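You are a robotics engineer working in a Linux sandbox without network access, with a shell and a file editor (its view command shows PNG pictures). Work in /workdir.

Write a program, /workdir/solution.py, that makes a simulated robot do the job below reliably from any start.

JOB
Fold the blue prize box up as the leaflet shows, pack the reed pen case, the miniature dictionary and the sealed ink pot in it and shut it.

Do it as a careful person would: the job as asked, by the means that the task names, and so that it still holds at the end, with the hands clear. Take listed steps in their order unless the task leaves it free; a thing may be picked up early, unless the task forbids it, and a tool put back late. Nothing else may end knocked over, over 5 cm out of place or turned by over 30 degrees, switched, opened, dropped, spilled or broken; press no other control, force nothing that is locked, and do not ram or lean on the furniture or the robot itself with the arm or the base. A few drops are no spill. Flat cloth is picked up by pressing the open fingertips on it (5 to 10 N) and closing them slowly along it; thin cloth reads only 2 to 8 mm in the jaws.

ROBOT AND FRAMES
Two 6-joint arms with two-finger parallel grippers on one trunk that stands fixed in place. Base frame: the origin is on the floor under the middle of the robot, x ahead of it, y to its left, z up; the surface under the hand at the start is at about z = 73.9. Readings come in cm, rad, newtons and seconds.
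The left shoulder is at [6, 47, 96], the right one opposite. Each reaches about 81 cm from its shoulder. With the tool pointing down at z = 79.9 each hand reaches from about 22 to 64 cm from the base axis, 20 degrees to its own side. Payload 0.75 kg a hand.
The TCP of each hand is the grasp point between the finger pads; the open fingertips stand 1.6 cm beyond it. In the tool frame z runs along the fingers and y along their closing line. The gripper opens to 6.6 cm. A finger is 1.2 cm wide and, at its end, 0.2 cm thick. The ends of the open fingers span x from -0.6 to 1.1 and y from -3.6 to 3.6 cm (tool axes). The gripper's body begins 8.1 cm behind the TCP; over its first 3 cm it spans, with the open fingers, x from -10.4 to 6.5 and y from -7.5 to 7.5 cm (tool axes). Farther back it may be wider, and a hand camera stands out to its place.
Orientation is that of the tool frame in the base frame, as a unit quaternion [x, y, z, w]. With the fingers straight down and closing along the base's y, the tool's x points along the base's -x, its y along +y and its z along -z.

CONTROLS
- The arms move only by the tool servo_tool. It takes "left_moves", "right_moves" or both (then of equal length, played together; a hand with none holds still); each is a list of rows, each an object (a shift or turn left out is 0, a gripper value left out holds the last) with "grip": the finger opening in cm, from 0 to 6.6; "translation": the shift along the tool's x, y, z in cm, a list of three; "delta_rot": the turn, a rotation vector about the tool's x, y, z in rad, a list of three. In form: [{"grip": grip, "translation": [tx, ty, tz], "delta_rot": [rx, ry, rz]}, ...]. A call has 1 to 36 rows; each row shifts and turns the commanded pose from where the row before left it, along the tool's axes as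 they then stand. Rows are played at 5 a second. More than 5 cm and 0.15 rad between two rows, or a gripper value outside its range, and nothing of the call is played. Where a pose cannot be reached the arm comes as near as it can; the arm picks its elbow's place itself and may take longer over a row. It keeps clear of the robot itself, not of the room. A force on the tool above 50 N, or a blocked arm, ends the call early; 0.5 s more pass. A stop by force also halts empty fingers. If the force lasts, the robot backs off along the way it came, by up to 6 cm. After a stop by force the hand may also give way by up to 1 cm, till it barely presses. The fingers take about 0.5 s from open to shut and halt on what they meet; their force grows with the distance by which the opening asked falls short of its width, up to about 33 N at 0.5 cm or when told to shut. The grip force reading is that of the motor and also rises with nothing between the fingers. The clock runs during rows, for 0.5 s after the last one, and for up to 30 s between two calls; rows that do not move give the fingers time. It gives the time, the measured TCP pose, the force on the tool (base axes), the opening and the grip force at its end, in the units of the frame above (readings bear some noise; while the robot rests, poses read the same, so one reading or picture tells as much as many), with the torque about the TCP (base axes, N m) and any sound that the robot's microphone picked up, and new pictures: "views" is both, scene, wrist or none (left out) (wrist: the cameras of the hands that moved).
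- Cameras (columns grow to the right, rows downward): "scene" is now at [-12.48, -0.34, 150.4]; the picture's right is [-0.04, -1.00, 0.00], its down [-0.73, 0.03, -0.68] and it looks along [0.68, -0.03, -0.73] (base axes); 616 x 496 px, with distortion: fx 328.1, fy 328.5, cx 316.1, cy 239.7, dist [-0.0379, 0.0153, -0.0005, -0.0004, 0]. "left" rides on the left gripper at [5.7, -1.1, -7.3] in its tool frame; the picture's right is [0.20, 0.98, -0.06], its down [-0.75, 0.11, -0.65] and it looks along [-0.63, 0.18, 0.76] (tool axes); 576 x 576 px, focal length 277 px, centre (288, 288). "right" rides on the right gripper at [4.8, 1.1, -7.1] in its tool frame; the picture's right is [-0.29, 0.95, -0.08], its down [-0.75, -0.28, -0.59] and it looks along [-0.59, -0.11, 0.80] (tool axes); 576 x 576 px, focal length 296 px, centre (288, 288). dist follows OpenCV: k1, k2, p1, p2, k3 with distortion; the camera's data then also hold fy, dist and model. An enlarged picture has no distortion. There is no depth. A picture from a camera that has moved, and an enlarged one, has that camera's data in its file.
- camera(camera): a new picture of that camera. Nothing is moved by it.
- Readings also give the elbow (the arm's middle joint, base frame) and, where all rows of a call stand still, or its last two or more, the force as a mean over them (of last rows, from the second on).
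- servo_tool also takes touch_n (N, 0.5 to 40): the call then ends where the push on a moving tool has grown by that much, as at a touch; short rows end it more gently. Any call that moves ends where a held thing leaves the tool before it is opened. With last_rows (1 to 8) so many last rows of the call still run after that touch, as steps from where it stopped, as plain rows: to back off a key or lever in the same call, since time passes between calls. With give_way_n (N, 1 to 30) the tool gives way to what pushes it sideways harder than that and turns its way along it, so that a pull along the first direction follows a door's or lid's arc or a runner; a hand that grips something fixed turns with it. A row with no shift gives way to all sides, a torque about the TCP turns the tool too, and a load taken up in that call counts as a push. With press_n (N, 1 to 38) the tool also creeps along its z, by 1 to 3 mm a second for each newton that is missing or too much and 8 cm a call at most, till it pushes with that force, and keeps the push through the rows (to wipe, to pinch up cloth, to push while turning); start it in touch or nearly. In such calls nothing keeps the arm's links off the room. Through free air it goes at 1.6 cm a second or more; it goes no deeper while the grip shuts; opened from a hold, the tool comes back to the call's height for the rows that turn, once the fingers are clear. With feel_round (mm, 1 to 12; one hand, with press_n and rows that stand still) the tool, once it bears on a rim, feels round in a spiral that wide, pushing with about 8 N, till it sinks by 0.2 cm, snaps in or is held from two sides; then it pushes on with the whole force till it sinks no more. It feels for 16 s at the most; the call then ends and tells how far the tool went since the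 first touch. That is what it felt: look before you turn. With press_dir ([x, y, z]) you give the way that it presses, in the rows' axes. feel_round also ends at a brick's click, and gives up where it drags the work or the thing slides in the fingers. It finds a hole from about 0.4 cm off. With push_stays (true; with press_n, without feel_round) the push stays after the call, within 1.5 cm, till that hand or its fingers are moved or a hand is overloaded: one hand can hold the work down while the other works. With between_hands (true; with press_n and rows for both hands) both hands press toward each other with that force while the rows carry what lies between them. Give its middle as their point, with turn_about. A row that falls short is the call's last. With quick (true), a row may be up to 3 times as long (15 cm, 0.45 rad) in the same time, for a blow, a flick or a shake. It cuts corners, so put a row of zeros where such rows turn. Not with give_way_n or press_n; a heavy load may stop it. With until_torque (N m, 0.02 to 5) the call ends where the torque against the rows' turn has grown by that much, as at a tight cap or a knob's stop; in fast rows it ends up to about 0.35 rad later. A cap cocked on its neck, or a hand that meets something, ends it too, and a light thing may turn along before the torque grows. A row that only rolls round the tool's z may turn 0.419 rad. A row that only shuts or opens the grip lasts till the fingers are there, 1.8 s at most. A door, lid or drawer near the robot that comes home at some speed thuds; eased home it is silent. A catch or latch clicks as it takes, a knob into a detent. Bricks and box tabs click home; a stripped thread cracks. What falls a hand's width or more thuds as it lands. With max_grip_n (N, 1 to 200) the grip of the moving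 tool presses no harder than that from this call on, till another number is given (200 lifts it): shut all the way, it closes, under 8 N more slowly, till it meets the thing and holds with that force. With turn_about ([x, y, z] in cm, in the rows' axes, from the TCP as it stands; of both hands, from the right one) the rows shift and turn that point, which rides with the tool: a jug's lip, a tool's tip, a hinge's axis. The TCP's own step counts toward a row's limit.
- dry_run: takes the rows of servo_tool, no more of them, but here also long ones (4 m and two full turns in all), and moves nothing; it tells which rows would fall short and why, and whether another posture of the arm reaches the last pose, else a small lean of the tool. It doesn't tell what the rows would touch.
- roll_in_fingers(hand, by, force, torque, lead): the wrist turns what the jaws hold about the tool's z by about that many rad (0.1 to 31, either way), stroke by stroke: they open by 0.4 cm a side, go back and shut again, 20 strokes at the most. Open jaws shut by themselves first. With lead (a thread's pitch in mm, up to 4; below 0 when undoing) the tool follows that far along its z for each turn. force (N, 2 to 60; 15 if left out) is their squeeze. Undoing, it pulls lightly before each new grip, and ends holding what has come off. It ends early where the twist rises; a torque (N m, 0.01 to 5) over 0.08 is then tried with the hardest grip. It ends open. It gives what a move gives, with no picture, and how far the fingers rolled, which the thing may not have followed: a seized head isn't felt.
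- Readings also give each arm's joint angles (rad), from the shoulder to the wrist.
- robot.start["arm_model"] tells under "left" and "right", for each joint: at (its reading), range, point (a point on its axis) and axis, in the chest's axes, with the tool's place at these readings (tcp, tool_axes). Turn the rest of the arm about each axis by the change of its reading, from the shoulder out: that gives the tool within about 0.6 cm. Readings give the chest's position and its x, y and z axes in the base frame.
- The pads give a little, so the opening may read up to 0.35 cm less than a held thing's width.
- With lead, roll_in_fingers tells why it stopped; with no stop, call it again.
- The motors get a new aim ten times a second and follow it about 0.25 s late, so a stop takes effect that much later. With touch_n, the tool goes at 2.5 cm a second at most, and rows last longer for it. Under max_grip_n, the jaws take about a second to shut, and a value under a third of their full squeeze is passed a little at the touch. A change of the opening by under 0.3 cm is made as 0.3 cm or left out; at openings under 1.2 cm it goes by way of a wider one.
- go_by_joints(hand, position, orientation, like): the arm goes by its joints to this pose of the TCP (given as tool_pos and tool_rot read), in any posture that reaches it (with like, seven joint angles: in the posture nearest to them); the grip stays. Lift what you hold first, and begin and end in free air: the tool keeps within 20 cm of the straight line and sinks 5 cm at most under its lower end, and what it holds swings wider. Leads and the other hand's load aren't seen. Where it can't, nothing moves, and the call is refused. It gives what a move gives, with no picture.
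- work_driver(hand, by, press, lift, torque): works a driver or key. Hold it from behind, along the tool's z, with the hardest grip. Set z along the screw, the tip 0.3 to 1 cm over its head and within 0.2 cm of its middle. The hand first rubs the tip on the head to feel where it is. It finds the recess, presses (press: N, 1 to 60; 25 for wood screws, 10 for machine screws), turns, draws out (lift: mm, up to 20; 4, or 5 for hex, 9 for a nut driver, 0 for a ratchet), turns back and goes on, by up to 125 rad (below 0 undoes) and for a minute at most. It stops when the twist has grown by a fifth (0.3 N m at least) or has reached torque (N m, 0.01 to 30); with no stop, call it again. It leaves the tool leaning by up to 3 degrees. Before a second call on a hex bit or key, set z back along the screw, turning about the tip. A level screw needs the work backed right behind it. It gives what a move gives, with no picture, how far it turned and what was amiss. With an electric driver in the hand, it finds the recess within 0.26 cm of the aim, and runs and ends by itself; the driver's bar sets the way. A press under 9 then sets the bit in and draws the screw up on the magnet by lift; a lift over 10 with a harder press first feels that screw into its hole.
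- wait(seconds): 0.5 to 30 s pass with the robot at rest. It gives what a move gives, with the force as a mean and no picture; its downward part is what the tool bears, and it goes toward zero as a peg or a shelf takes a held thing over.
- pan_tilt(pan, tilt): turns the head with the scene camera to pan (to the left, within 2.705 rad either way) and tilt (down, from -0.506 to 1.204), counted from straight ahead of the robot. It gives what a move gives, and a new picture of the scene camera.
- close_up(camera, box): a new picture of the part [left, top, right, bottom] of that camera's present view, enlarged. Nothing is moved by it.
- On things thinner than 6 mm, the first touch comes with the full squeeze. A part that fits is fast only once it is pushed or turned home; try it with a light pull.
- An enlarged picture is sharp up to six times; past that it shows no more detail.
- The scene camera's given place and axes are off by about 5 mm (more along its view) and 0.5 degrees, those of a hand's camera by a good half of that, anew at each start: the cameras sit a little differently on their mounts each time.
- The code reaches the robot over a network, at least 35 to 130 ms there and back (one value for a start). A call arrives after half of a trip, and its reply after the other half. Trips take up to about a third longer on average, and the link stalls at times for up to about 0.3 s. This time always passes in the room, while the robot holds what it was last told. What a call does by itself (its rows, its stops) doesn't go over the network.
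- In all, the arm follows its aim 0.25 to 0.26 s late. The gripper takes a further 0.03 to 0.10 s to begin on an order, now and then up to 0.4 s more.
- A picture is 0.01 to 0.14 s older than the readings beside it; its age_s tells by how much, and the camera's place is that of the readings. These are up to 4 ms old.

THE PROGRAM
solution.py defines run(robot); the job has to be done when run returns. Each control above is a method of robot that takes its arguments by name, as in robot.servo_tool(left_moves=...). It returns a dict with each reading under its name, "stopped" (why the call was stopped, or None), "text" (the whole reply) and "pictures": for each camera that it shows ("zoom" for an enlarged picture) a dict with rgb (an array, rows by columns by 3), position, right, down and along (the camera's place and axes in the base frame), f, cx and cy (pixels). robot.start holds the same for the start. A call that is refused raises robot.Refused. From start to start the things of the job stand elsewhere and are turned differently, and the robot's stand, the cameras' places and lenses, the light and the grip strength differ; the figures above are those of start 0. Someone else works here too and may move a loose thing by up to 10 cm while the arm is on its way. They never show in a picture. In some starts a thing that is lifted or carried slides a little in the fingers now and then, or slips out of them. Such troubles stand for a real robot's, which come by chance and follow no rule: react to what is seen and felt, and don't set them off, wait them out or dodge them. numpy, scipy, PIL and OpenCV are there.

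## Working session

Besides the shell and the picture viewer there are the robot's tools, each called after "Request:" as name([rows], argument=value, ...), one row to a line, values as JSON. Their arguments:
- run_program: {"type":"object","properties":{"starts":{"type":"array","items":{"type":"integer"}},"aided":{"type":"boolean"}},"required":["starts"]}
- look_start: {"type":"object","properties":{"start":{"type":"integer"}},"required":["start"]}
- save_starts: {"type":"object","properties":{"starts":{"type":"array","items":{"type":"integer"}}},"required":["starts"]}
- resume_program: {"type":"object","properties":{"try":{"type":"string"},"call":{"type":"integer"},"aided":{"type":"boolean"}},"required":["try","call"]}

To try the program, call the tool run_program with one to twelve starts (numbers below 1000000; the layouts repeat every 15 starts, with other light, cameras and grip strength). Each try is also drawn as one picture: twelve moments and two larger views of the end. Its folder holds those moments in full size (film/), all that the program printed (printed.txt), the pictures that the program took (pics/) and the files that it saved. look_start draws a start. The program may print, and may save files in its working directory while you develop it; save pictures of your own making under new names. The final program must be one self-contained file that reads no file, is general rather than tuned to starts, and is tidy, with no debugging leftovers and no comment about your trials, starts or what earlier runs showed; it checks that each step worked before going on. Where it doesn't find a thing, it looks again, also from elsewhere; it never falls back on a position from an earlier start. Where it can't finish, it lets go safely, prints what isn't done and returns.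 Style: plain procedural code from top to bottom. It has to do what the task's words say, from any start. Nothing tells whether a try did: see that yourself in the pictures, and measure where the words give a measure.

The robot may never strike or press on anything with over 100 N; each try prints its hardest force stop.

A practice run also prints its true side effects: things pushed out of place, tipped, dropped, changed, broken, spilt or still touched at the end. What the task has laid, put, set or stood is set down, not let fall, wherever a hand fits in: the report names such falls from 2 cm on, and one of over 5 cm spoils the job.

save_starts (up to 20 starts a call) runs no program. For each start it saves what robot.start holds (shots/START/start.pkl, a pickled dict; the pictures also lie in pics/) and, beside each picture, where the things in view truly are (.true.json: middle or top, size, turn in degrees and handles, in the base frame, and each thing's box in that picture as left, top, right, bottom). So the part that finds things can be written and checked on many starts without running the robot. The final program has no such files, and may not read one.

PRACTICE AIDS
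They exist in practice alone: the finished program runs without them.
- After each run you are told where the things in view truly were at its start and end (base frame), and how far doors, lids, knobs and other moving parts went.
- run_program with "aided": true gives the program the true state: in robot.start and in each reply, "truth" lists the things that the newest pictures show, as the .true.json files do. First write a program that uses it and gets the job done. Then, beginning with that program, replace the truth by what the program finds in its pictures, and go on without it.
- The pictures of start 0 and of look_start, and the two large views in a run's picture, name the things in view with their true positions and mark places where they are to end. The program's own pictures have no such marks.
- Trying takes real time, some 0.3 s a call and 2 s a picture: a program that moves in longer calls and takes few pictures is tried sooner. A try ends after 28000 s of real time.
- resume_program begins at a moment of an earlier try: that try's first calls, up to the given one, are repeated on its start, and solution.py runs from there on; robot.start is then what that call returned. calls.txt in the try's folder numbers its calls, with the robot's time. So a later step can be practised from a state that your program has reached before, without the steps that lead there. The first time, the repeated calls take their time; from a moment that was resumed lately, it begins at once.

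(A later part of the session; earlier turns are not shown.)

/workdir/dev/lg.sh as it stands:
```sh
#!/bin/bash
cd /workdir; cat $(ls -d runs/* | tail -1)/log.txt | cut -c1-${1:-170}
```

```bash
cd /workdir && dev/lg.sh | grep -v -E "look #[0-9]+ d0.[01] s0.[89].*\) +$"
```

```text
== 18 roll_front  #292 t560 real 0
   [295 574s] stopped in row 16 (right hand): the held thing left the tool; the commanded pose is now the measured one
   [301 597s] heard: click, click
   look #304 d0.6 s0.72 (43.3 -4.5 -1.0) far=82 far_be=85 far_fe=90 front=89 inner=94 near=89 near_be=84 near_fe=90 top=85  EST top 39/85 inner 83/94
== 19 start_fold far_wing #304 t603 real 48
   look #306 d0.0 s0.81 (43.2 -4.5 -1.1) far=89  
   look #312 d0.7 s0.81 (41.0 -8.5 -1.3)   
   look #326 d0.8 s0.81 (40.5 -8.1 0.8) far_wing=22  
== 20 start_fold near_wing #326 t649 real 82
   look #328 d0.1 s0.72 (40.4 -8.2 0.5)   
   look #332 d0.1 s0.73 (40.5 -8.2 0.9)   
   look #338 d1.7 s0.81 (42.2 -8.7 0.2) near_wing=21  
== 21 start_fold flap #338 t679 real 105
   look #342 d0.0 s0.78 (42.2 -8.7 0.2)   
   look #348 d3.5 s0.81 (43.1 -12.1 0.6) flap=13  
== 22 fold_wall far_wing #348 t703 real 125
   insist left goal [ 2.97 19.5   1.29] at [ 2.79 19.49  1.11] push [-1.7 -0.7 -3.3] F [4.8, -1.9, 5.2] w 6.59 0.9
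   held #364 far_wing=164 [42.2, -12.7] 0.0 
   look #367 d0.0 s0.88 (43.1 -12.1 0.8) far_wing=95  
== 23 fold_wall near_wing #367 t735 real 153
   insist left goal [-2.97 19.5   1.29] at [-3.02 19.51  1.24] push [ 2.2  3.4 -6.1] F [2.2, -6.9, 8.4] w 6.52 0.0
   held #375 near_wing=160 [42.3, -12.8] -1.0 
   look #378 d0.3 s0.82 (43.2 -12.3 -0.1) near_wing=94  
== 24 fold_wall flap #378 t757 real 173
   insist left goal [-0.   19.95  3.33] at [ 0.32 19.82  3.4 ] push [ -1.2 -11.1  -4.4] F [-0.6, 9.7, 2.8] w 6.59 1.3
   held #383 flap=98 [42.1, -13.3] -3.0 
   look #386 d0.7 s0.79 (43.0 -12.7 -2.3) flap=56  
== 25 raise_back  #386 t779 real 197
   look #388 d0.4 s0.78 (42.9 -12.3 -2.2)   
   look #390 d0.0 s0.78 (42.9 -12.3 -2.2)   
   held #401 inner=96 lid=10 [38.8, -6.0] -1.0 1
   look #406 d0.1 s0.76 (39.5 -5.4 -0.2) back=46 lid=1 top=82  EST top 90/82 inner 90/97
== 26 pack case #406 t831 real 241
   see #408 scene case [11] [43.4 31.1] [ 3.7 36.5 -0.2] [13.8  2.6  2. ] err [-0.1  0.1] 0
   look #409 d0.0 s0.74 (39.5 -5.4 -0.2)   EST top 90/82 inner 90/97
   see #412 left case [2] [43.1 31. ] [ 3.4 36.4 -0.2] [13.5  2.8  2.2] err [-0.4  0. ] -0
   THING case [43.0, 30.3, 75.0] -> [38.8, -1.8, 91.4] -1.0 1
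   look #425 d0.0 s0.81 (39.5 -5.4 -0.2)   EST top 90/82 inner 90/97
   THING case [38.8, -1.8, 91.4] -> [39.3, -1.7, 75.3] -2.0 0
   see #434 scene case [7] [40.5 -1.2] [1.  4.2 0.1] [12.6  2.7  2.2] err [ 0.5 -0.1] 1
   look #435 d0.2 s0.71 (39.7 -5.6 -0.3)   EST top 90/82 inner 90/97
== 27 pack dictionary #435 t880 real 273
   see #436 scene dictionary [14] [ 57.8 -37.1] [ 18.3 -31.4  -0.1] [8.5 5.4 2.4] err [ 0.2 -0. ] -0
   look #437 d0.0 s0.74 (39.6 -5.6 -0.3)   EST top 90/82 inner 90/97
   CHECK 438 {'right far': -1.4}
   see #439 right dictionary [20] [ 57.5 -37.3] [ 18.  -31.6  -0.1] [8.3 5.6 2.3] err [-0.1 -0.2] -0
   CHECK 440 {'right far': -2.0}
   CHECK 445 {'right far': -3.2}
   THING dictionary [56.5, -37.8, 75.1] -> [36.2, -7.2, 80.6] -92.0 0
   look #452 d0.0 s0.79 (39.7 -5.6 -0.2)   EST top 90/82 inner 90/97
   THING dictionary [36.2, -7.2, 80.6] -> [36.2, -7.4, 75.4] -91.0 0
   see #457 scene dictionary [6] [37.1 -6.9] [-2.6 -1.4  0.2] [8.1 5.7 2.6] err [ 0.  -0.1] 1
   look #458 d0.3 s0.66 (39.8 -5.7 0.8)   EST top 90/82 inner 90/97
== 28 pack pot #458 t918 real 297
   see #459 scene pot [24] [ 41.7 -37.2] [  1.4 -31.5  -0.1] [3.8 3.7 2.4] err [-0.1  0.2] 2
   look #460 d0.0 s0.66 (39.8 -5.7 0.8)   EST top 90/82 inner 90/97
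   see #463 right pot [31] [ 41.6 -37.5] [  1.4 -31.8  -0.1] [3.9 3.8 2.2] err [-0.2 -0.1] -0
   THING pot [40.7, -38.0, 75.5] -> [43.6, -7.5, 80.8] 179.0 1
   look #473 d0.0 s0.67 (39.8 -5.7 0.8)   EST top 90/82 inner 90/97
   THING pot [43.6, -7.5, 80.8] -> [43.9, -8.1, 75.8] 180.0 0
   see #481 scene pot [33] [45.4 -7.5] [ 5.6 -1.9  0.1] [4.  3.2 2. ] err [ 0.7 -0. ] 1
   look #482 d0.2 s0.62 (39.9 -5.9 0.2)   EST top 90/82 inner 90/97
== 29 shut_lid  #482 t954 real 320
   look #483 d0.0 s0.62 (39.9 -5.9 0.3)   EST top 90/82 inner 90/97
   look #484 d0.0 s0.62 (39.9 -5.9 0.3)   EST top 90/82 inner 90/97
   look #486 d0.0 s0.67 (39.9 -5.9 0.3)   EST top 90/82 inner 90/97
    right goal [-8.7 -3.   3. ] at [-8.51 -2.94  2.93] push [0. 0. 0.] F [5.0, 4.0, -3.2] w 2.56 0.4
    left goal [ 0.   24.01  5.03] at [ 0.   23.87  4.82] push [0. 0. 0.] F [4.3, -1.1, -3.9] w 1.98 0.1
   row 1/1 #490  [39.0, -6.5] -1.0 
   look #491 d0.0 s0.72 (39.9 -5.8 0.1)   EST top 90/82 inner 90/97
    right goal [-8.7 -3.   3. ] at [-8.55 -2.9   2.92] push [0. 0. 0.] F [0.8, -0.2, -0.4] w 0.22 32.7
   row 3/5 #493  [39.3, -6.5] -1.0 
    right goal [-8.7 -3.   3. ] at [-8.52 -2.91  2.96] push [ 0.  0. -8.] F [-1.1, 0.4, 16.2] w 0.22 17.6
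   row 5/5 #495  [39.3, -6.5] -1.0 
    left goal [ 0.   12.58  7.24] at [-0.06 12.56  6.51] push [0. 0. 0.] F [-0.7, 2.1, -5.3] w 1.98 0.1
   row 3/9 #497 back=56 near_be=86 [39.3, -6.5] -1.0 
    left goal [0.  8.7 7.9] at [0.12 8.84 7.31] push [0. 0. 0.] F [-1.7, 4.1, 0.0] w 4.68 0.0
   row 6/9 #499 back=86 far_be=89 lid=4 near_be=89 [39.3, -6.5] -1.0 
    left goal [0.   5.47 6.24] at [0.45 5.42 6.58] push [0. 0. 0.] F [-4.9, 7.5, 3.3] w 6.34 0.1
   row 9/9 #501 back=91 lid=39 [39.3, -6.5] -1.0 
    right goal [-8.7 -3.   3. ] at [-8.55 -2.86  2.98] push [0. 0. 0.] F [-0.8, -1.7, -0.4] w 0.18 32.8
   row 3/7 #503  [39.3, -6.4] -1.0 
    right goal [-8.7 -3.   3. ] at [-8.6  -2.77  3.01] push [0. 0. 0.] F [0.2, 0.6, -2.5] w 2.48 0.0
   row 6/7 #505  [39.3, -6.6] -1.0 
    right goal [-8.7  -8.74 11.19] at [-9.09 -8.56 10.86] push [0. 0. 0.] F [4.8, 5.2, -2.8] w 2.48 0.0
   row 7/7 #507  [39.3, -6.6] -1.0 
    left goal [-0.    4.44  4.98] at [0.41 4.23 5.32] push [ 0.  0. -2.] F [-2.9, 4.2, 6.1] w 6.41 1.7
   row 2/2 #509 lid=56 [39.3, -6.6] -1.0 
   look #511 d0.3 s0.63 (40.1 -6.0 -0.2)   EST top 90/82 inner 90/97
    right goal [ 0.   -6.28  9.05] at [ 0.07 -6.23  8.95] push [0. 1. 0.] F [1.1, -1.4, 3.3] w 0.0 25.9
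   row 2/2 #516 flap=67 lid=61 [39.3, -6.6] -1.0 
    left goal [-0.    4.83  5.51] at [-0.19  4.33  5.68] push [-0. -1.  0.] F [0.8, 0.4, 1.6] w 6.37 0.8
   THING case [39.7, -1.9, 75.3] -> [39.6, -2.3, 75.3] -2.0 0
   THING dictionary [36.2, -7.5, 75.4] -> [36.2, -7.9, 75.4] -92.0 0
   THING pot [44.1, -8.1, 75.8] -> [44.1, -8.5, 75.8] 179.0 0
   row 2/2 #518 flap=78 lid=58 [39.2, -7.0] -1.0 
    right goal [-0.   -4.61  7.73] at [-0.14 -3.97  7.84] push [0. 5. 0.] F [-5.3, -3.9, 1.8] w 0.0 25.7
    left goal [-0.    4.83  5.51] at [-0.51  4.12  5.94] push [-0. -5.  0.] F [-1.6, 3.4, 0.8] w 6.34 0.1
   THING case [39.6, -2.3, 75.3] -> [39.3, -2.9, 75.3] -1.0 0
   THING dictionary [36.2, -7.9, 75.4] -> [36.0, -8.6, 75.4] -90.0 0
   THING pot [44.1, -8.5, 75.8] -> [43.9, -9.0, 75.8] -180.0 0
   row 3/3 #520 back=86 flap=57 lid=47 [39.0, -7.6] 0.0 
   insist left goal [-0.    4.83  5.51] at [0.18 5.04 5.32] push [-1.4  7.7  2.7] F [-2.2, 1.3, -0.3] w 6.37 1.1
   insist right goal [-0.   -4.61  7.73] at [ 0.25 -4.5   7.94] push [-2.2 -9.1  7.6] F [4.3, 2.8, -3.8] w 0.0 25.9
    right goal [-0.   -4.93  6.43] at [ 0.18 -4.81  6.66] push [-2.2 -9.1  7.6] F [1.4, 0.6, 2.8] w 0.0 26.2
   THING case [39.3, -2.9, 75.3] -> [39.9, -2.9, 75.3] -2.0 0
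   THING dictionary [36.0, -8.6, 75.4] -> [36.4, -8.5, 75.4] -92.0 0
   THING pot [43.9, -9.0, 75.8] -> [44.3, -9.1, 75.8] 179.0 0
   row 3/6 #527 back=80 flap=49 lid=56 [39.4, -7.6] -1.0 
    right goal [-0.   -5.13  4.44] at [ 0.18 -5.06  4.72] push [-2.2 -9.1  7.6] F [-3.0, -1.2, 3.2] w 0.0 26.2
   row 6/6 #529  [39.4, -7.6] -1.0 
    left goal [0.   4.   4.43] at [0.63 3.62 5.95] push [-0. -4.  0.] F [-7.1, 13.5, 10.5] w 6.3 0.1
   THING case [39.9, -2.9, 75.3] -> [40.3, -3.9, 75.3] -2.0 0
   THING dictionary [36.4, -8.5, 75.4] -> [36.8, -9.5, 75.4] -92.0 0
   THING pot [44.3, -9.1, 75.8] -> [44.6, -10.2, 75.8] 178.0 0
   row 1/1 #531 back=91 flap=62 lid=52 [39.8, -8.6] -2.0 
    right goal [-0.   -7.25  5.75] at [-0.38 -7.12  5.15] push [0. 0. 0.] F [5.3, 2.2, -6.3] w 0.0 25.8
    left goal [-0.    3.95  4.33] at [0.42 3.65 5.47] push [0. 0. 0.] F [-4.0, 6.7, 6.8] w 6.41 1.7
   row 2/2 #533 back=88 flap=30 lid=62 [39.7, -8.6] -2.0 
    right goal [-0.  -4.4  4.5] at [-0.12 -3.73  4.45] push [0. 0. 0.] F [-5.6, -6.9, 2.9] w 0.0 25.9
   THING case [40.2, -3.9, 75.3] -> [40.6, -3.2, 75.3] -2.0 0
   THING dictionary [36.6, -9.4, 75.4] -> [37.1, -8.8, 75.4] -92.0 0
   THING pot [44.5, -10.1, 75.8] -> [45.0, -9.3, 75.8] 179.0 0
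   row 1/1 #540 back=85 flap=-25 lid=71 [40.1, -7.9] -1.0 
   insist right goal [-0.  -4.4  4.5] at [-0.35 -4.47  4.09] push [-1.6 -5.1  2.8] F [5.4, 3.9, -6.5] w 0.0 25.9
   THING case [40.6, -3.2, 75.3] -> [40.2, -3.3, 75.3] -1.0 0
   THING dictionary [37.1, -8.8, 75.4] -> [36.8, -8.9, 75.4] -91.0 0
   THING pot [45.0, -9.3, 75.8] -> [44.7, -9.4, 75.8] 180.0 0
   held #543 back=86 flap=-16 [39.8, -8.0] -1.0 
    right goal [-0.  -4.4  6. ] at [-0.42 -4.27  5.54] push [0. 0. 0.] F [5.8, 3.2, -4.6] w 0.0 25.5
   THING case [40.2, -3.3, 75.3] -> [40.2, -4.8, 75.3] 0.0 0
   THING dictionary [36.8, -8.9, 75.4] -> [37.0, -10.6, 75.4] -90.0 0
   THING pot [44.7, -9.4, 75.8] -> [44.8, -10.9, 75.8] -179.0 0
   row 1/1 #547 back=50 far_be=86 lid=41 near_be=86 [39.9, -9.6] 0.0 
    right goal [  0. -12.  13.] at [ -0.19 -11.66  12.68] push [0. 0. 0.] F [6.9, 2.6, -2.7] w 0.0 25.6
   row 1/1 #549 flap=-6 [39.9, -9.6] 0.0 
   held #552  [39.9, -9.6] 0.0 
   look #553 d3.1 s0.46 (40.8 -9.0 1.1)   EST top 90/82 inner 90/97 back 96/50 lid 93/41 flap 86/-6 far_wing 88/95 near_wing 91/94
```

```bash
cd /workdir && ls && ls dev && wc -l dev/*.py
```

```text
__pycache__
dev
dev_bak1
dev_bak2
pics
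runs
shots
solution.py
start0
view
base0.py
build.sh
cal.pkl
cal1.py
cal2.py
calib.py
ctl.py
dbg.py
e0.py
e1.py
e10.py
e11.py
e12.py
e13.py
e14.py
e15.py
e16.py
e2.py
e3.py
e4.py
e5.py
e6.py
e7.py
e8.py
e9.py
e_cal.py
fake.py
fing.py
fold.py
geo1.py
geo2.py
hands.py
kin.py
lg.sh
mk.py
model.py
model_old.py
pack.py
res.sh
see.py
sheet.py
steps.py
t.py
things.py
ti.py
tl.py
tv.py
    42 dev/base0.py
    27 dev/cal1.py
    20 dev/cal2.py
   177 dev/calib.py
   198 dev/ctl.py
   155 dev/dbg.py
     1 dev/e0.py
     1 dev/e1.py
     3 dev/e10.py
     9 dev/e11.py
     7 dev/e12.py
    40 dev/e13.py
    41 dev/e14.py
    37 dev/e15.py
    12 dev/e16.py
     1 dev/e2.py
    13 dev/e3.py
    10 dev/e4.py
    12 dev/e5.py
    22 dev/e6.py
    26 dev/e7.py
    16 dev/e8.py
     9 dev/e9.py
    21 dev/e_cal.py
    43 dev/fake.py
    42 dev/fing.py
   308 dev/fold.py
    31 dev/geo1.py
    17 dev/geo2.py
    96 dev/hands.py
    84 dev/kin.py
     9 dev/mk.py
   162 dev/model.py
    93 dev/model_old.py
   132 dev/pack.py
   258 dev/see.py
    12 dev/sheet.py
    59 dev/steps.py
    13 dev/t.py
   130 dev/things.py
    23 dev/ti.py
    31 dev/tl.py
    12 dev/tv.py
  2455 total
```

```bash
cd /workdir/dev && cat model.py kin.py see.py
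```

```text
import re

import cv2
import numpy as np
from scipy.ndimage import binary_opening
from scipy.optimize import least_squares
from scipy.spatial.transform import Rotation as Rot

X, Y, Z = np.eye(3)


# ---------------------------------------------------------------- poses

def rotm(w):
    return cv2.Rodrigues(np.asarray(w, float))[0]


def rotv(R):
    return Rot.from_matrix(R).as_rotvec()


def rz(a):
    c, s = np.cos(a), np.sin(a)
    return np.array([[c, -s, 0], [s, c, 0], [0, 0, 1.]])


def ry(a):
    c, s = np.cos(a), np.sin(a)
    return np.array([[c, 0, s], [0, 1., 0], [-s, 0, c]])


def pose(R=None, p=(0, 0, 0)):
    T = np.eye(4)
    T[:3, 3] = p
    if R is not None:
        T[:3, :3] = R
    return T


def inv(T):
    return pose(T[:3, :3].T, -T[:3, :3].T @ T[:3, 3])


def apply(T, P):
    return np.asarray(P, float) @ T[:3, :3].T + T[:3, 3]


def nudge(x):
    return pose(rotm(x[3:6]), x[:3])


def gap(A, B):
    return np.r_[A[:3, 3] - B[:3, 3], rotv(A[:3, :3] @ B[:3, :3].T)]


def unit(v):
    return v / (np.linalg.norm(v, axis=-1, keepdims=True) + 1e-12)


def yaw_of(T):
    return np.degrees(np.arctan2(T[1, 0], T[0, 0]))


def sin(deg):
    return np.sin(np.radians(deg))


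def cos(deg):
    return np.cos(np.radians(deg))


# ---------------------------------------------------------------- the box
# Box frame: origin in the middle of the floor's card, x to the far side, y to the lid, z up.

HALF = 0.15


def mirrored(half):
    return half + [(-u, v) for u, v in half[::-1]]


def make_panels():
    """name: (parent, point of the crease, direction of the crease, outline on the flat blank)"""
    panels = {
        'floor': (None, None, None, mirrored([(8.65, -6.65), (8.65, 6.65)])),
        'front': ('floor', (0, -6.65), (-1, 0), mirrored([(8.79, -10.97), (8.79, -6.65)])),
        'top': ('front', (0, -10.97), (-1, 0), mirrored([(8.39, -11.64), (8.39, -10.97)])),
        'inner': ('top', (0, -11.64), (-1, 0), mirrored([(8.07, -15.76), (8.39, -11.64)])),
        'back': ('floor', (0, 6.65), (1, 0), mirrored([(8.66, 6.65), (8.66, 10.95)])),
        'lid': ('back', (0, 10.95), (1, 0), mirrored([(8.3, 10.95), (8.3, 23.25)])),
        'flap': ('lid', (0, 23.25), (1, 0), mirrored([(7.77, 23.25), (6.56, 26.78)]))}
    for s, side in ((1, 'far'), (-1, 'near')):
        for name, parent, point, axis, outline in (
                (side, 'floor', (s * 8.65, 0), (0, -s), [(8.65, -6.33), (12.97, -6.33), (12.97, 6.33), (8.65, 6.33)]),
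                (side + '_fe', side, (0, -6.33), (-1, 0),
                 [(9.0, -11.92), (11.78, -11.92), (12.78, -9.93), (12.78, -6.33), (9.0, -6.33)]),
                (side + '_be', side, (0, 6.33), (1, 0),
                 [(9.0, 6.33), (12.78, 6.33), (12.78, 9.37), (11.78, 11.37), (9.0, 11.37)]),
                (side + '_wing', 'lid', (s * 8.22, 0), (0, -s),
                 [(8.22, 11.6), (9.0, 11.8), (9.72, 12.35), (10.7, 13.52), (11.72, 15.45), (11.72, 21.27), (8.22, 22.66)])):
            panels[name] = (parent, point, axis, [(s * u, v) for u, v in outline][::s])
    return panels


PANELS = make_panels()
NAMES = list(PANELS)
HINGES = NAMES[1:]


def prism(outline, low, high):
    """Planes (n, d) with n.p + d <= 0 inside; the two faces come first."""
    a = np.array(outline, float)
    e = np.roll(a, -1, 0) - a
    n = unit(np.c_[e[:, 1], -e[:, 0]])
    planes = np.r_[[[0, 0, 1, -high], [0, 0, -1, low]], np.c_[n, 0 * a[:, 0], -(n * a).sum(1)]]
    return np.r_[planes, np.repeat(planes[-1:], 10 - len(planes), 0)]


SOLIDS = np.array([prism(PANELS[n][3], -HALF, HALF) for n in NAMES])


def make_rims(step=0.4):
    """Points along the panels' borders on both faces (panel, place, direction), and which planes of SOLIDS are blue."""
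    rows, blue = [], np.ones(SOLIDS.shape[:2], bool)
    for i, name in enumerate(NAMES):
        outline = np.c_[PANELS[name][3], np.zeros(len(PANELS[name][3]))]
        for j, (a, b) in enumerate(zip(outline, np.roll(outline, -1, 0))):
            count, d = int(np.linalg.norm(b - a) / step), unit(b - a)
            blue[i, j + 2] = (SOLIDS @ np.r_[(a + b) / 2 + 0.1 * np.cross(d, Z), 1] <= 0).all(1).any()
            for t in (np.arange(count) + .5) / max(count, 1):
                p = a + t * (b - a)
                tab = 0.41 * (name == 'inner' and p[1] < -15 and 3.05 < abs(p[0]) < 6.45)
                rows += [np.r_[i, p + [0, -tab, z], d] for z in (HALF, -HALF)]
    rows = np.array(rows)
    return rows[:, 0].astype(int), rows[:, 1:4], rows[:, 4:], blue


RIM_PANEL, RIM_POINT, RIM_ALONG, BLUE = make_rims()


def hangs_on(name, hinge):
    return name is not None and (name == hinge or hangs_on(PANELS[name][0], hinge))


CARRIED = {h: np.array([hangs_on(n, h) for n in NAMES]) for h in NAMES}


def frames(angles):
    """Each panel's move from the flat blank, for crease angles in degrees."""
    F = {'floor': np.eye(4)}
    for name in HINGES:
        parent, point, axis, _ = PANELS[name]
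        R, p = rotm(np.radians(angles.get(name, 0)) * np.array([*axis, 0.])), np.array([*point, 0.])
        F[name] = F[parent] @ pose(R, p - R @ p)
    return F


def corners(B, angles, names=NAMES):
    F = frames(angles)
    return np.concatenate([apply(B @ F[n], np.c_[PANELS[n][3], np.zeros(len(PANELS[n][3]))]) for n in names])


from model import *
# ---------------------------------------------------------------- the arms

SIDE = {'left': 1, 'right': -1}
LOW = np.array([-3.054, -1.815, 0.035, -3.054, -1.833, -3.054])
HIGH = np.array([3.054, 1.222, 3.107, 3.054, 2.199, 3.054])
LINKS = np.array([[0, 0, 0], [5.96, 0, 30], [0, 0, 20], [0, 0, 10], [0, 0, 10.47], [0, 0, 9.5]])
WEIGHTS = np.array([0, 0.078, 0.032, 0.04, 0.04, 0.03])
STIFFNESS = np.array([190, 265, 227, 78, 37, 10.4])
TIP = pose(None, [0.3, 0, 1.78])


def shoulder(h):
    return np.array([6., 47 * SIDE[h], 96])


def chain(h, q):
    """The tool's pose, the joints' axes and points, and gravity's torque on each joint."""
    R, p, axes, points = np.eye(3), shoulder(h), [], []
    for j in range(6):
        pitch = j in (1, 2, 4)
        axes.append(R[:, 1 if pitch else 2])
        points.append(p)
        R = R @ (ry(q[j]) if pitch else rz(q[j]))
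        p = p + R @ LINKS[j]
    axes, points = np.array(axes), np.array(points)
    middles = (points + np.r_[points[1:], [p]]) / 2
    levers = np.array([WEIGHTS[j:] @ (middles[j:] - points[j]) for j in range(6)])
    return pose(R, p), axes, points, axes[:, 1] * levers[:, 0] - axes[:, 0] * levers[:, 1]


def fk(h, q):
    return chain(h, q)[0]


def spare(h, tip):
    """How much farther out the wrist could go for this pose of the fingertips."""
    w = apply(tip, [-0.3, 0, -21.75]) - shoulder(h)
    farthest = 30.1 + np.sqrt(max(900 - (w[2] - 5.4) ** 2, 0)) if w[2] < 5.4 else np.sqrt(60.3 ** 2 - w[2] ** 2)
    return farthest - 0.4 - np.hypot(*w[:2])


def ik(h, T, like=None):
    upper, kink = np.hypot(5.96, 30), np.arctan2(5.96, 30)
    w = apply(T, [0, 0, -19.97]) - shoulder(h)
    bend = np.arccos(np.clip((w @ w - upper ** 2 - 900) / (60 * upper), -1, 1))
    waist = np.arctan2(w[1], w[0])
    lift = np.arctan2(np.hypot(*w[:2]), w[2]) - np.arctan2(30 * np.sin(bend), upper + 30 * np.cos(bend)) - kink
    M = (rz(waist) @ ry(lift + bend + kink)).T @ T[:3, :3]
    q = np.array([waist, lift, bend + kink, np.arctan2(M[1, 2], M[0, 2]), np.arccos(np.clip(M[2, 2], -1, 1)),
                  np.arctan2(M[2, 1], -M[2, 0])])
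    if like is None:
        return q
    ways = [like + (v - like + np.pi) % (2 * np.pi) - np.pi for v in (q, q * [1, 1, 1, 1, -1, 1] + [0, 0, 0, np.pi, 0, np.pi])]
    return min(ways, key=lambda v: abs(v - like).sum())


def joints(reply, h):
    s = -SIDE[h]
    return np.array(reply[h + '_joint angles'])[[0, 1, 3, 4, 5, 6]] * [s, 1, 1, s, 1, s]


def read_tool(reply, h):
    return pose(Rot.from_quat(reply[h + '_tool_rot']).as_matrix(), reply[h + '_tool_pos'])


def joint_errors(h, q, errors):
    """errors: six zero offsets, then the sag of shoulder, elbow and wrist under load, then the last joint's play."""
    load = chain(h, q)[3]
    return errors[:6] + load * errors[[6, 6, 7, 8, 8, 8]] + np.r_[np.zeros(5), errors[9] * np.tanh(10 * fk(h, q)[2, 1])]


def true_tool(reply, h, errors):
    q = joints(reply, h)
    T = fk(h, q + joint_errors(h, q, errors))
    T[:3, 3] += np.array(reply[h + '_tool_pos']) - fk(h, q)[:3, 3]
    return T


def aim(heading, lean, roll=0):
    """Fingers leaning from straight down toward a heading; at roll 0 they close level, the camera underneath."""
    return rz(np.radians(heading)) @ ry(np.radians(180 - lean)) @ rz(np.radians(roll))


from kin import *
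# ---------------------------------------------------------------- pictures

def cam_pose(pic):
    R = np.stack([pic['right'], pic['down'], pic['along']], 1)
    return pose(Rot.from_matrix(R).as_matrix(), pic['position'])


def project(pic, Q):
    depth = np.maximum(Q[..., 2], 0.1)
    x, y = Q[..., 0] / depth, Q[..., 1] / depth
    if pic.get('dist') is not None:
        k1, k2, p1, p2, k3 = pic['dist']
        r = x * x + y * y
        g = 1 + r * (k1 + r * (k2 + r * k3))
        x, y = x * g + 2 * p1 * x * y + p2 * (r + 2 * x * x), y * g + p1 * (r + 2 * y * y) + 2 * p2 * x * y
    return np.stack([pic['cx'] + pic['f'] * x - .5, pic['cy'] + pic.get('fy', pic['f']) * y - .5], -1)


def rays(pic, uv):
    """Rays of a picture without distortion, scaled to depth 1."""
    return np.concatenate([(uv + .5 - [pic['cx'], pic['cy']]) / pic['f'], np.ones_like(uv[..., :1])], -1)


def on_level(pic, uv, z):
    ray = rays(pic, uv) @ pic['pose'][:3, :3].T
    return pic['pose'][:3, 3] + ray * (z - pic['pose'][2, 3]) / ray[..., 2:]


def sample(image, uv):
    return cv2.remap(image, uv[..., 0].astype('f4'), uv[..., 1].astype('f4'), cv2.INTER_LINEAR,
                     borderMode=cv2.BORDER_REPLICATE)


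def in_view(pic, uv, margin=3):
    return (uv > margin).all(-1) & (uv < np.array(pic['rgb'].shape[1::-1]) - 1 - margin).all(-1)


def edge_normals(pic, Q, along):
    uv = project(pic, Q)
    t = unit(project(pic, Q + 0.01 * along) - uv)
    return uv, np.stack([t[:, 1], -t[:, 0]], 1)


def pixel_slopes(pic, Q, normal):
    uv = project(pic, Q)
    return np.stack([((project(pic, Q + 1e-3 * e) - uv) * normal).sum(1) * 1e3 for e in np.eye(3)], 1)


def placed(planes, T):
    n = planes[..., :3] @ T[:3, :3].T
    return np.concatenate([n, (planes[..., 3] - n @ T[:3, 3])[..., None]], -1)


def cast(solids, ray):
    """First hit of rays from the origin on convex solids: depth, solid (-1 for none), plane."""
    solids = solids.astype('f4')
    slope = (solids[..., :3].reshape(-1, 3) @ ray.T.astype('f4')).reshape(*solids.shape[:2], -1) + 1e-9
    t = -solids[..., 3:] / slope
    enter = np.where(slope < 0, t, -1e9)
    near = enter.max(1)
    near[(near > np.where(slope > 0, t, 1e9).min(1)) | (near < 0)] = 1e9
    first, k = near.argmin(0), np.arange(len(ray))
    depth = near[first, k]
    return depth, np.where(depth < 1e8, first, -1), enter[first, :, k].argmax(1)


def blue_ratio(rgb):
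    return (rgb[..., 2] - rgb[..., 0]) / (rgb[..., 2] + rgb[..., 0] + 12)


def prepare(pic, card=None):
    """Adds how much each pixel looks like the blue card; card is the card's blue ratio in this camera."""
    pic['soft'] = cv2.GaussianBlur(pic['rgb'].astype('f4'), (0, 0), 0.7)
    ratio = blue_ratio(pic['soft'])
    if card is None:
        bluish = ratio[ratio > 0.12]
        card = np.percentile(bluish, 70) if len(bluish) > 100 else 0.35
    pic['card'] = card
    pic['blue'] = np.clip((ratio / card - 0.3) / 0.45, 0, 1) * (pic['soft'][..., 2] > 0.9 * pic['soft'][..., 1])
    pic['linear'] = pic['soft'][..., 2] - 0.6 * pic['soft'][..., 0]
    return pic


def box_solids(T, angles):
    return np.array([placed(s, T @ f) for s, f in zip(SOLIDS, frames(angles).values())])


def box_edges(pic, T, angles, hidden):
    """Edges that part blue from not blue, for a box at T in the camera's frame."""
    solids = np.array([*box_solids(T, angles), *hidden])
    G = np.array([T @ f for f in frames(angles).values()])[RIM_PANEL]
    Q = np.einsum('nij,nj->ni', G[:, :3, :3], RIM_POINT) + G[:, :3, 3]
    uv, normal = edge_normals(pic, Q, np.einsum('nij,nj->ni', G[:, :3, :3], RIM_ALONG))
    k = np.flatnonzero(in_view(pic, uv) & (Q[:, 2] > 2))
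    k = k[cast(solids, Q[k] / Q[k, 2:])[0] > Q[k, 2] - 0.03]
    sides = []
    for s in (-1.2, 1.2):
        _, solid, plane = cast(solids, Q[k] / Q[k, 2:] + np.c_[s * normal[k] / pic['f'], np.zeros(len(k))])
        sides.append(np.where(solid >= len(NAMES), 9, (solid >= 0) & BLUE[solid % len(NAMES), plane]))
    sign = sides[0] - sides[1]
    return k[abs(sign) == 1], sign[abs(sign) == 1]


def peak(strength, offsets):
    """Sub-pixel place and height of the highest point of each row."""
    k, i = np.clip(strength.argmax(1), 3, strength.shape[1] - 4), np.arange(len(strength))
    near = np.stack([strength[i, k + j] for j in range(-3, 4)], 1)
    w = np.maximum(near - 0.3 * near.max(1, keepdims=True), 1e-9)
    return offsets[k] + (offsets[1] - offsets[0]) * (w @ np.arange(-3, 4)) / w.sum(1), near.max(1)


def robust_step(J, e, scale, prior, pull):
    x = np.zeros(J.shape[1])
    for _ in range(8):
        w = 1 / (1 + ((e - J @ x) / scale) ** 2) / (3 * scale) ** 2
        info = (J.T * w) @ J
        x = np.linalg.solve(info + prior, (J.T * w) @ e + prior @ pull)
    return x, info


def fit_box(pic, T, angles, loose, hinges=(), hidden=(), reaches=(12, 8, 5, 3, 2)):
    """Fits the box's pose in the camera (loose: its six spreads) and some crease angles to the card's edges."""
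    angles = dict(angles)
    prior = np.diag(1 / np.r_[loose, [0.3] * len(hinges)] ** 2)
    total = np.zeros(len(prior))
    for reach in reaches:
        k, sign = box_edges(pic, T, angles, hidden)
        if len(k) < 8:
            return dict(T=T, angles=angles, count=0, share=0, info=0 * prior)
        F = frames(angles)
        G = np.array(list(F.values()))[RIM_PANEL[k]]
        P = np.einsum('nij,nj->ni', G[:, :3, :3], RIM_POINT[k]) + G[:, :3, 3]
        uv, normal = edge_normals(pic, apply(T, P), np.einsum('nij,nj->ni', G[:, :3, :3], RIM_ALONG[k]) @ T[:3, :3].T)
        normal *= sign[:, None]
        s = np.arange(-reach - 2.5, reach + 2.6, 0.5)
        line = uv[:, None] + s[:, None] * normal[:, None]
        blue, linear = sample(pic['blue'], line), sample(pic['linear'], line)
        s = s[2:-2]
        e, strength = peak((blue[:, :-4] - blue[:, 4:]) * (1 - 0.3 * (s / s[-1]) ** 2), s)
        e = peak((linear[:, :-4] - linear[:, 4:]) * (abs(s - e[:, None]) < 2.6), s)[0]
        ok = strength > 0.35
        g = pixel_slopes(pic, apply(T, P), normal) @ T[:3, :3]
        J = [g, np.cross(P, g)]
        for h in hinges:
            axis, point = F[h][:3, :2] @ PANELS[h][2], apply(F[h], [*PANELS[h][1], 0])
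            J.append((CARRIED[h][RIM_PANEL[k]] * (np.cross(axis, P - point) * g).sum(1))[:, None])
        J = np.hstack(J)
        x, info = robust_step(J[ok], e[ok], reach / 5, prior, -total)
        total += x
        T = T @ nudge(x)
        for h, a in zip(hinges, x[6:]):
            angles[h] = angles.get(h, 0) + np.degrees(a)
    good = ok & (abs(e - J @ x) < 1.2)
    return dict(T=T, angles=angles, count=good.sum(), share=good.mean(), info=info, k=k, good=good, e=e - J @ x, g=g, ok=ok)


def pixel_grid(pic, stride, around=None):
    """Pixels at a stride, all over the picture or round some points of the camera's frame."""
    low, high = np.zeros(2), np.array(pic['rgb'].shape[1::-1]) - 1
    if around is not None:
        uv = np.clip(project(pic, around), low, high)
        low, high = uv.min(0), uv.max(0)
    return np.stack(np.meshgrid(*(np.arange(a, b + 1, stride) for a, b in zip(low, high))), -1)


def search_pose(pic, B, angles, hidden, turns):
    """The box slid and turned on the table to where its blue covers the picture's best."""
    view, uv = inv(pic['pose']), pixel_grid(pic, 4)
    ray = rays(pic, uv).reshape(-1, 3)
    blue = (sample(cv2.blur(pic['blue'], (3, 3)), uv) - 0.5) * (cast(np.array(hidden), ray)[1] < 0).reshape(uv.shape[:2])
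    middle, best = project(pic, (view @ B)[:3, 3]), (-np.inf, B)
    for turn in turns:
        turned = B @ pose(rz(np.radians(turn)))
        _, solid, plane = cast(box_solids(view @ turned, angles), ray)
        shape = ((solid >= 0) & BLUE[solid, plane]).reshape(blue.shape)
        score = cv2.matchTemplate(np.pad(blue, 40).astype('f4'), shape.astype('f4'), cv2.TM_CCORR)
        _, top, _, shift = cv2.minMaxLoc(score)
        if top > best[0]:
            best = (top, pose(turned[:3, :3], on_level(pic, middle + 4 * (np.array(shift) - 40), B[2, 3])))
    return best[1]


def search_angle(pic, T, angles, hidden, hinge, low, high):
    """The crease's angle at which the box's blue covers the picture's best."""
    moving = CARRIED[hinge]
    tries = [{**angles, hinge: a} for a in np.arange(low, high + 1, 2.)]
    names = [n for n, m in zip(NAMES, moving) if m]
    uv = pixel_grid(pic, 2.5, np.concatenate([corners(T, a, names) for a in tries[::3] + tries[-1:]]))
    ray, blue = rays(pic, uv).reshape(-1, 3), sample(pic['blue'], uv).ravel() - 0.6
    behind, solid, plane = cast(box_solids(T, angles)[~moving], ray)
    rest = (solid >= 0) & BLUE[~moving][solid, plane]
    blue *= cast(np.array(hidden), ray)[1] < 0
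    scores = []
    for a in tries:
        depth, solid, plane = cast(box_solids(T, a)[moving], ray)
        scores.append(blue @ np.where(depth < behind, BLUE[moving][solid, plane], rest) - 0.05 * abs(a[hinge] - angles.get(hinge, 0)))
    return tries[np.argmax(scores)]


def finger_rims(width):
    """Points and directions along the outline of both fingers as the hand's camera sees them, in the tool frame."""
    P, D = [], []
    y = width / 2 + 0.015
    for s in (-1, 1):
        for d in np.linspace(0.3, 3.8, 14):
            for start, way in (([-0.175, s * y, 1.78], [-0.353, s * 0.096, -1]), ([0.79, s * (y + 0.26), 1.78], [0.207, s * 0.422, -1])):
                P.append(np.array(start) + d * np.array(way))
                D.append(way)
        P += [[x, s * y, 1.78] for x in np.linspace(-0.02, 0.64, 8)]
        D += [X] * 8
    return np.array(P), np.array(D)


def fit_fingers(pics, M, width):
    """The tool's true pose in its camera (M as given), from the open fingers in some pictures."""
    P, D = finger_rims(width)
    pic = pics[0]
    uv, normal = edge_normals(pic, apply(M, P), D @ M[:3, :3].T)
    a = np.arange(-0.9, 0.91, 0.06)
    grid = np.stack(np.meshgrid(a, a, a[::2]), -1).reshape(-1, 1, 3)
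    uv = project(pic, apply(M, P) + grid)
    score = sum(np.minimum(np.linalg.norm(sample(p['soft'], uv + 2 * normal) - sample(p['soft'], uv - 2 * normal), axis=-1), 50).sum(1)
                for p in pics[:3])
    total = np.r_[grid[score.argmax(), 0] @ M[:3, :3], 0, 0, 0]
    prior = np.diag(1 / np.array([0.3] * 3 + [0.005] * 3) ** 2)
    for reach in (4, 2, 2):
        N = M @ nudge(total)
        uv, normal = edge_normals(pic, apply(N, P), D @ N[:3, :3].T)
        s = np.arange(-reach - 2.5, reach + 2.6, 0.5)
        lines = [sample(p['soft'], uv[:, None] + s[:, None] * normal[:, None]) for p in pics]
        e = peak(sum(np.linalg.norm(v[:, 4:] - v[:, :-4], axis=-1) for v in lines), s[2:-2])[0]
        g = pixel_slopes(pic, apply(N, P), normal) @ N[:3, :3]
        x, info = robust_step(np.c_[g, np.cross(P, g)], e, reach / 5, prior, -total)
        total += x
    return M @ nudge(total), info + prior


def hull(points):
    """Planes of a solid given as two rings of four corners."""
    p = np.array(points, float)
    planes = []
    for a, b, c in ((0, 1, 2), (4, 5, 6), (0, 1, 5), (1, 2, 6), (2, 3, 7), (3, 0, 4)):
        n = unit(np.cross(p[b] - p[a], p[c] - p[a]))
        n *= np.sign(n @ (p[a] - p.mean(0)))
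        planes.append(np.r_[n, -(p @ n).max()])
    return np.array(planes + planes[-1:] * 4)


def ring(x0, x1, y0, y1, z):
    return [(x0, y0, z), (x1, y0, z), (x1, y1, z), (x0, y1, z)]


def finger_solids(width):
    y = width / 2
    return [hull(ring(-0.4, 1.0, s * (y - 0.2), s * (y + 0.45), 2) + ring(-2.9, 3.3, s * (y + 0.3), s * (y + 3.3), -5.5)) for s in (-1, 1)]
```

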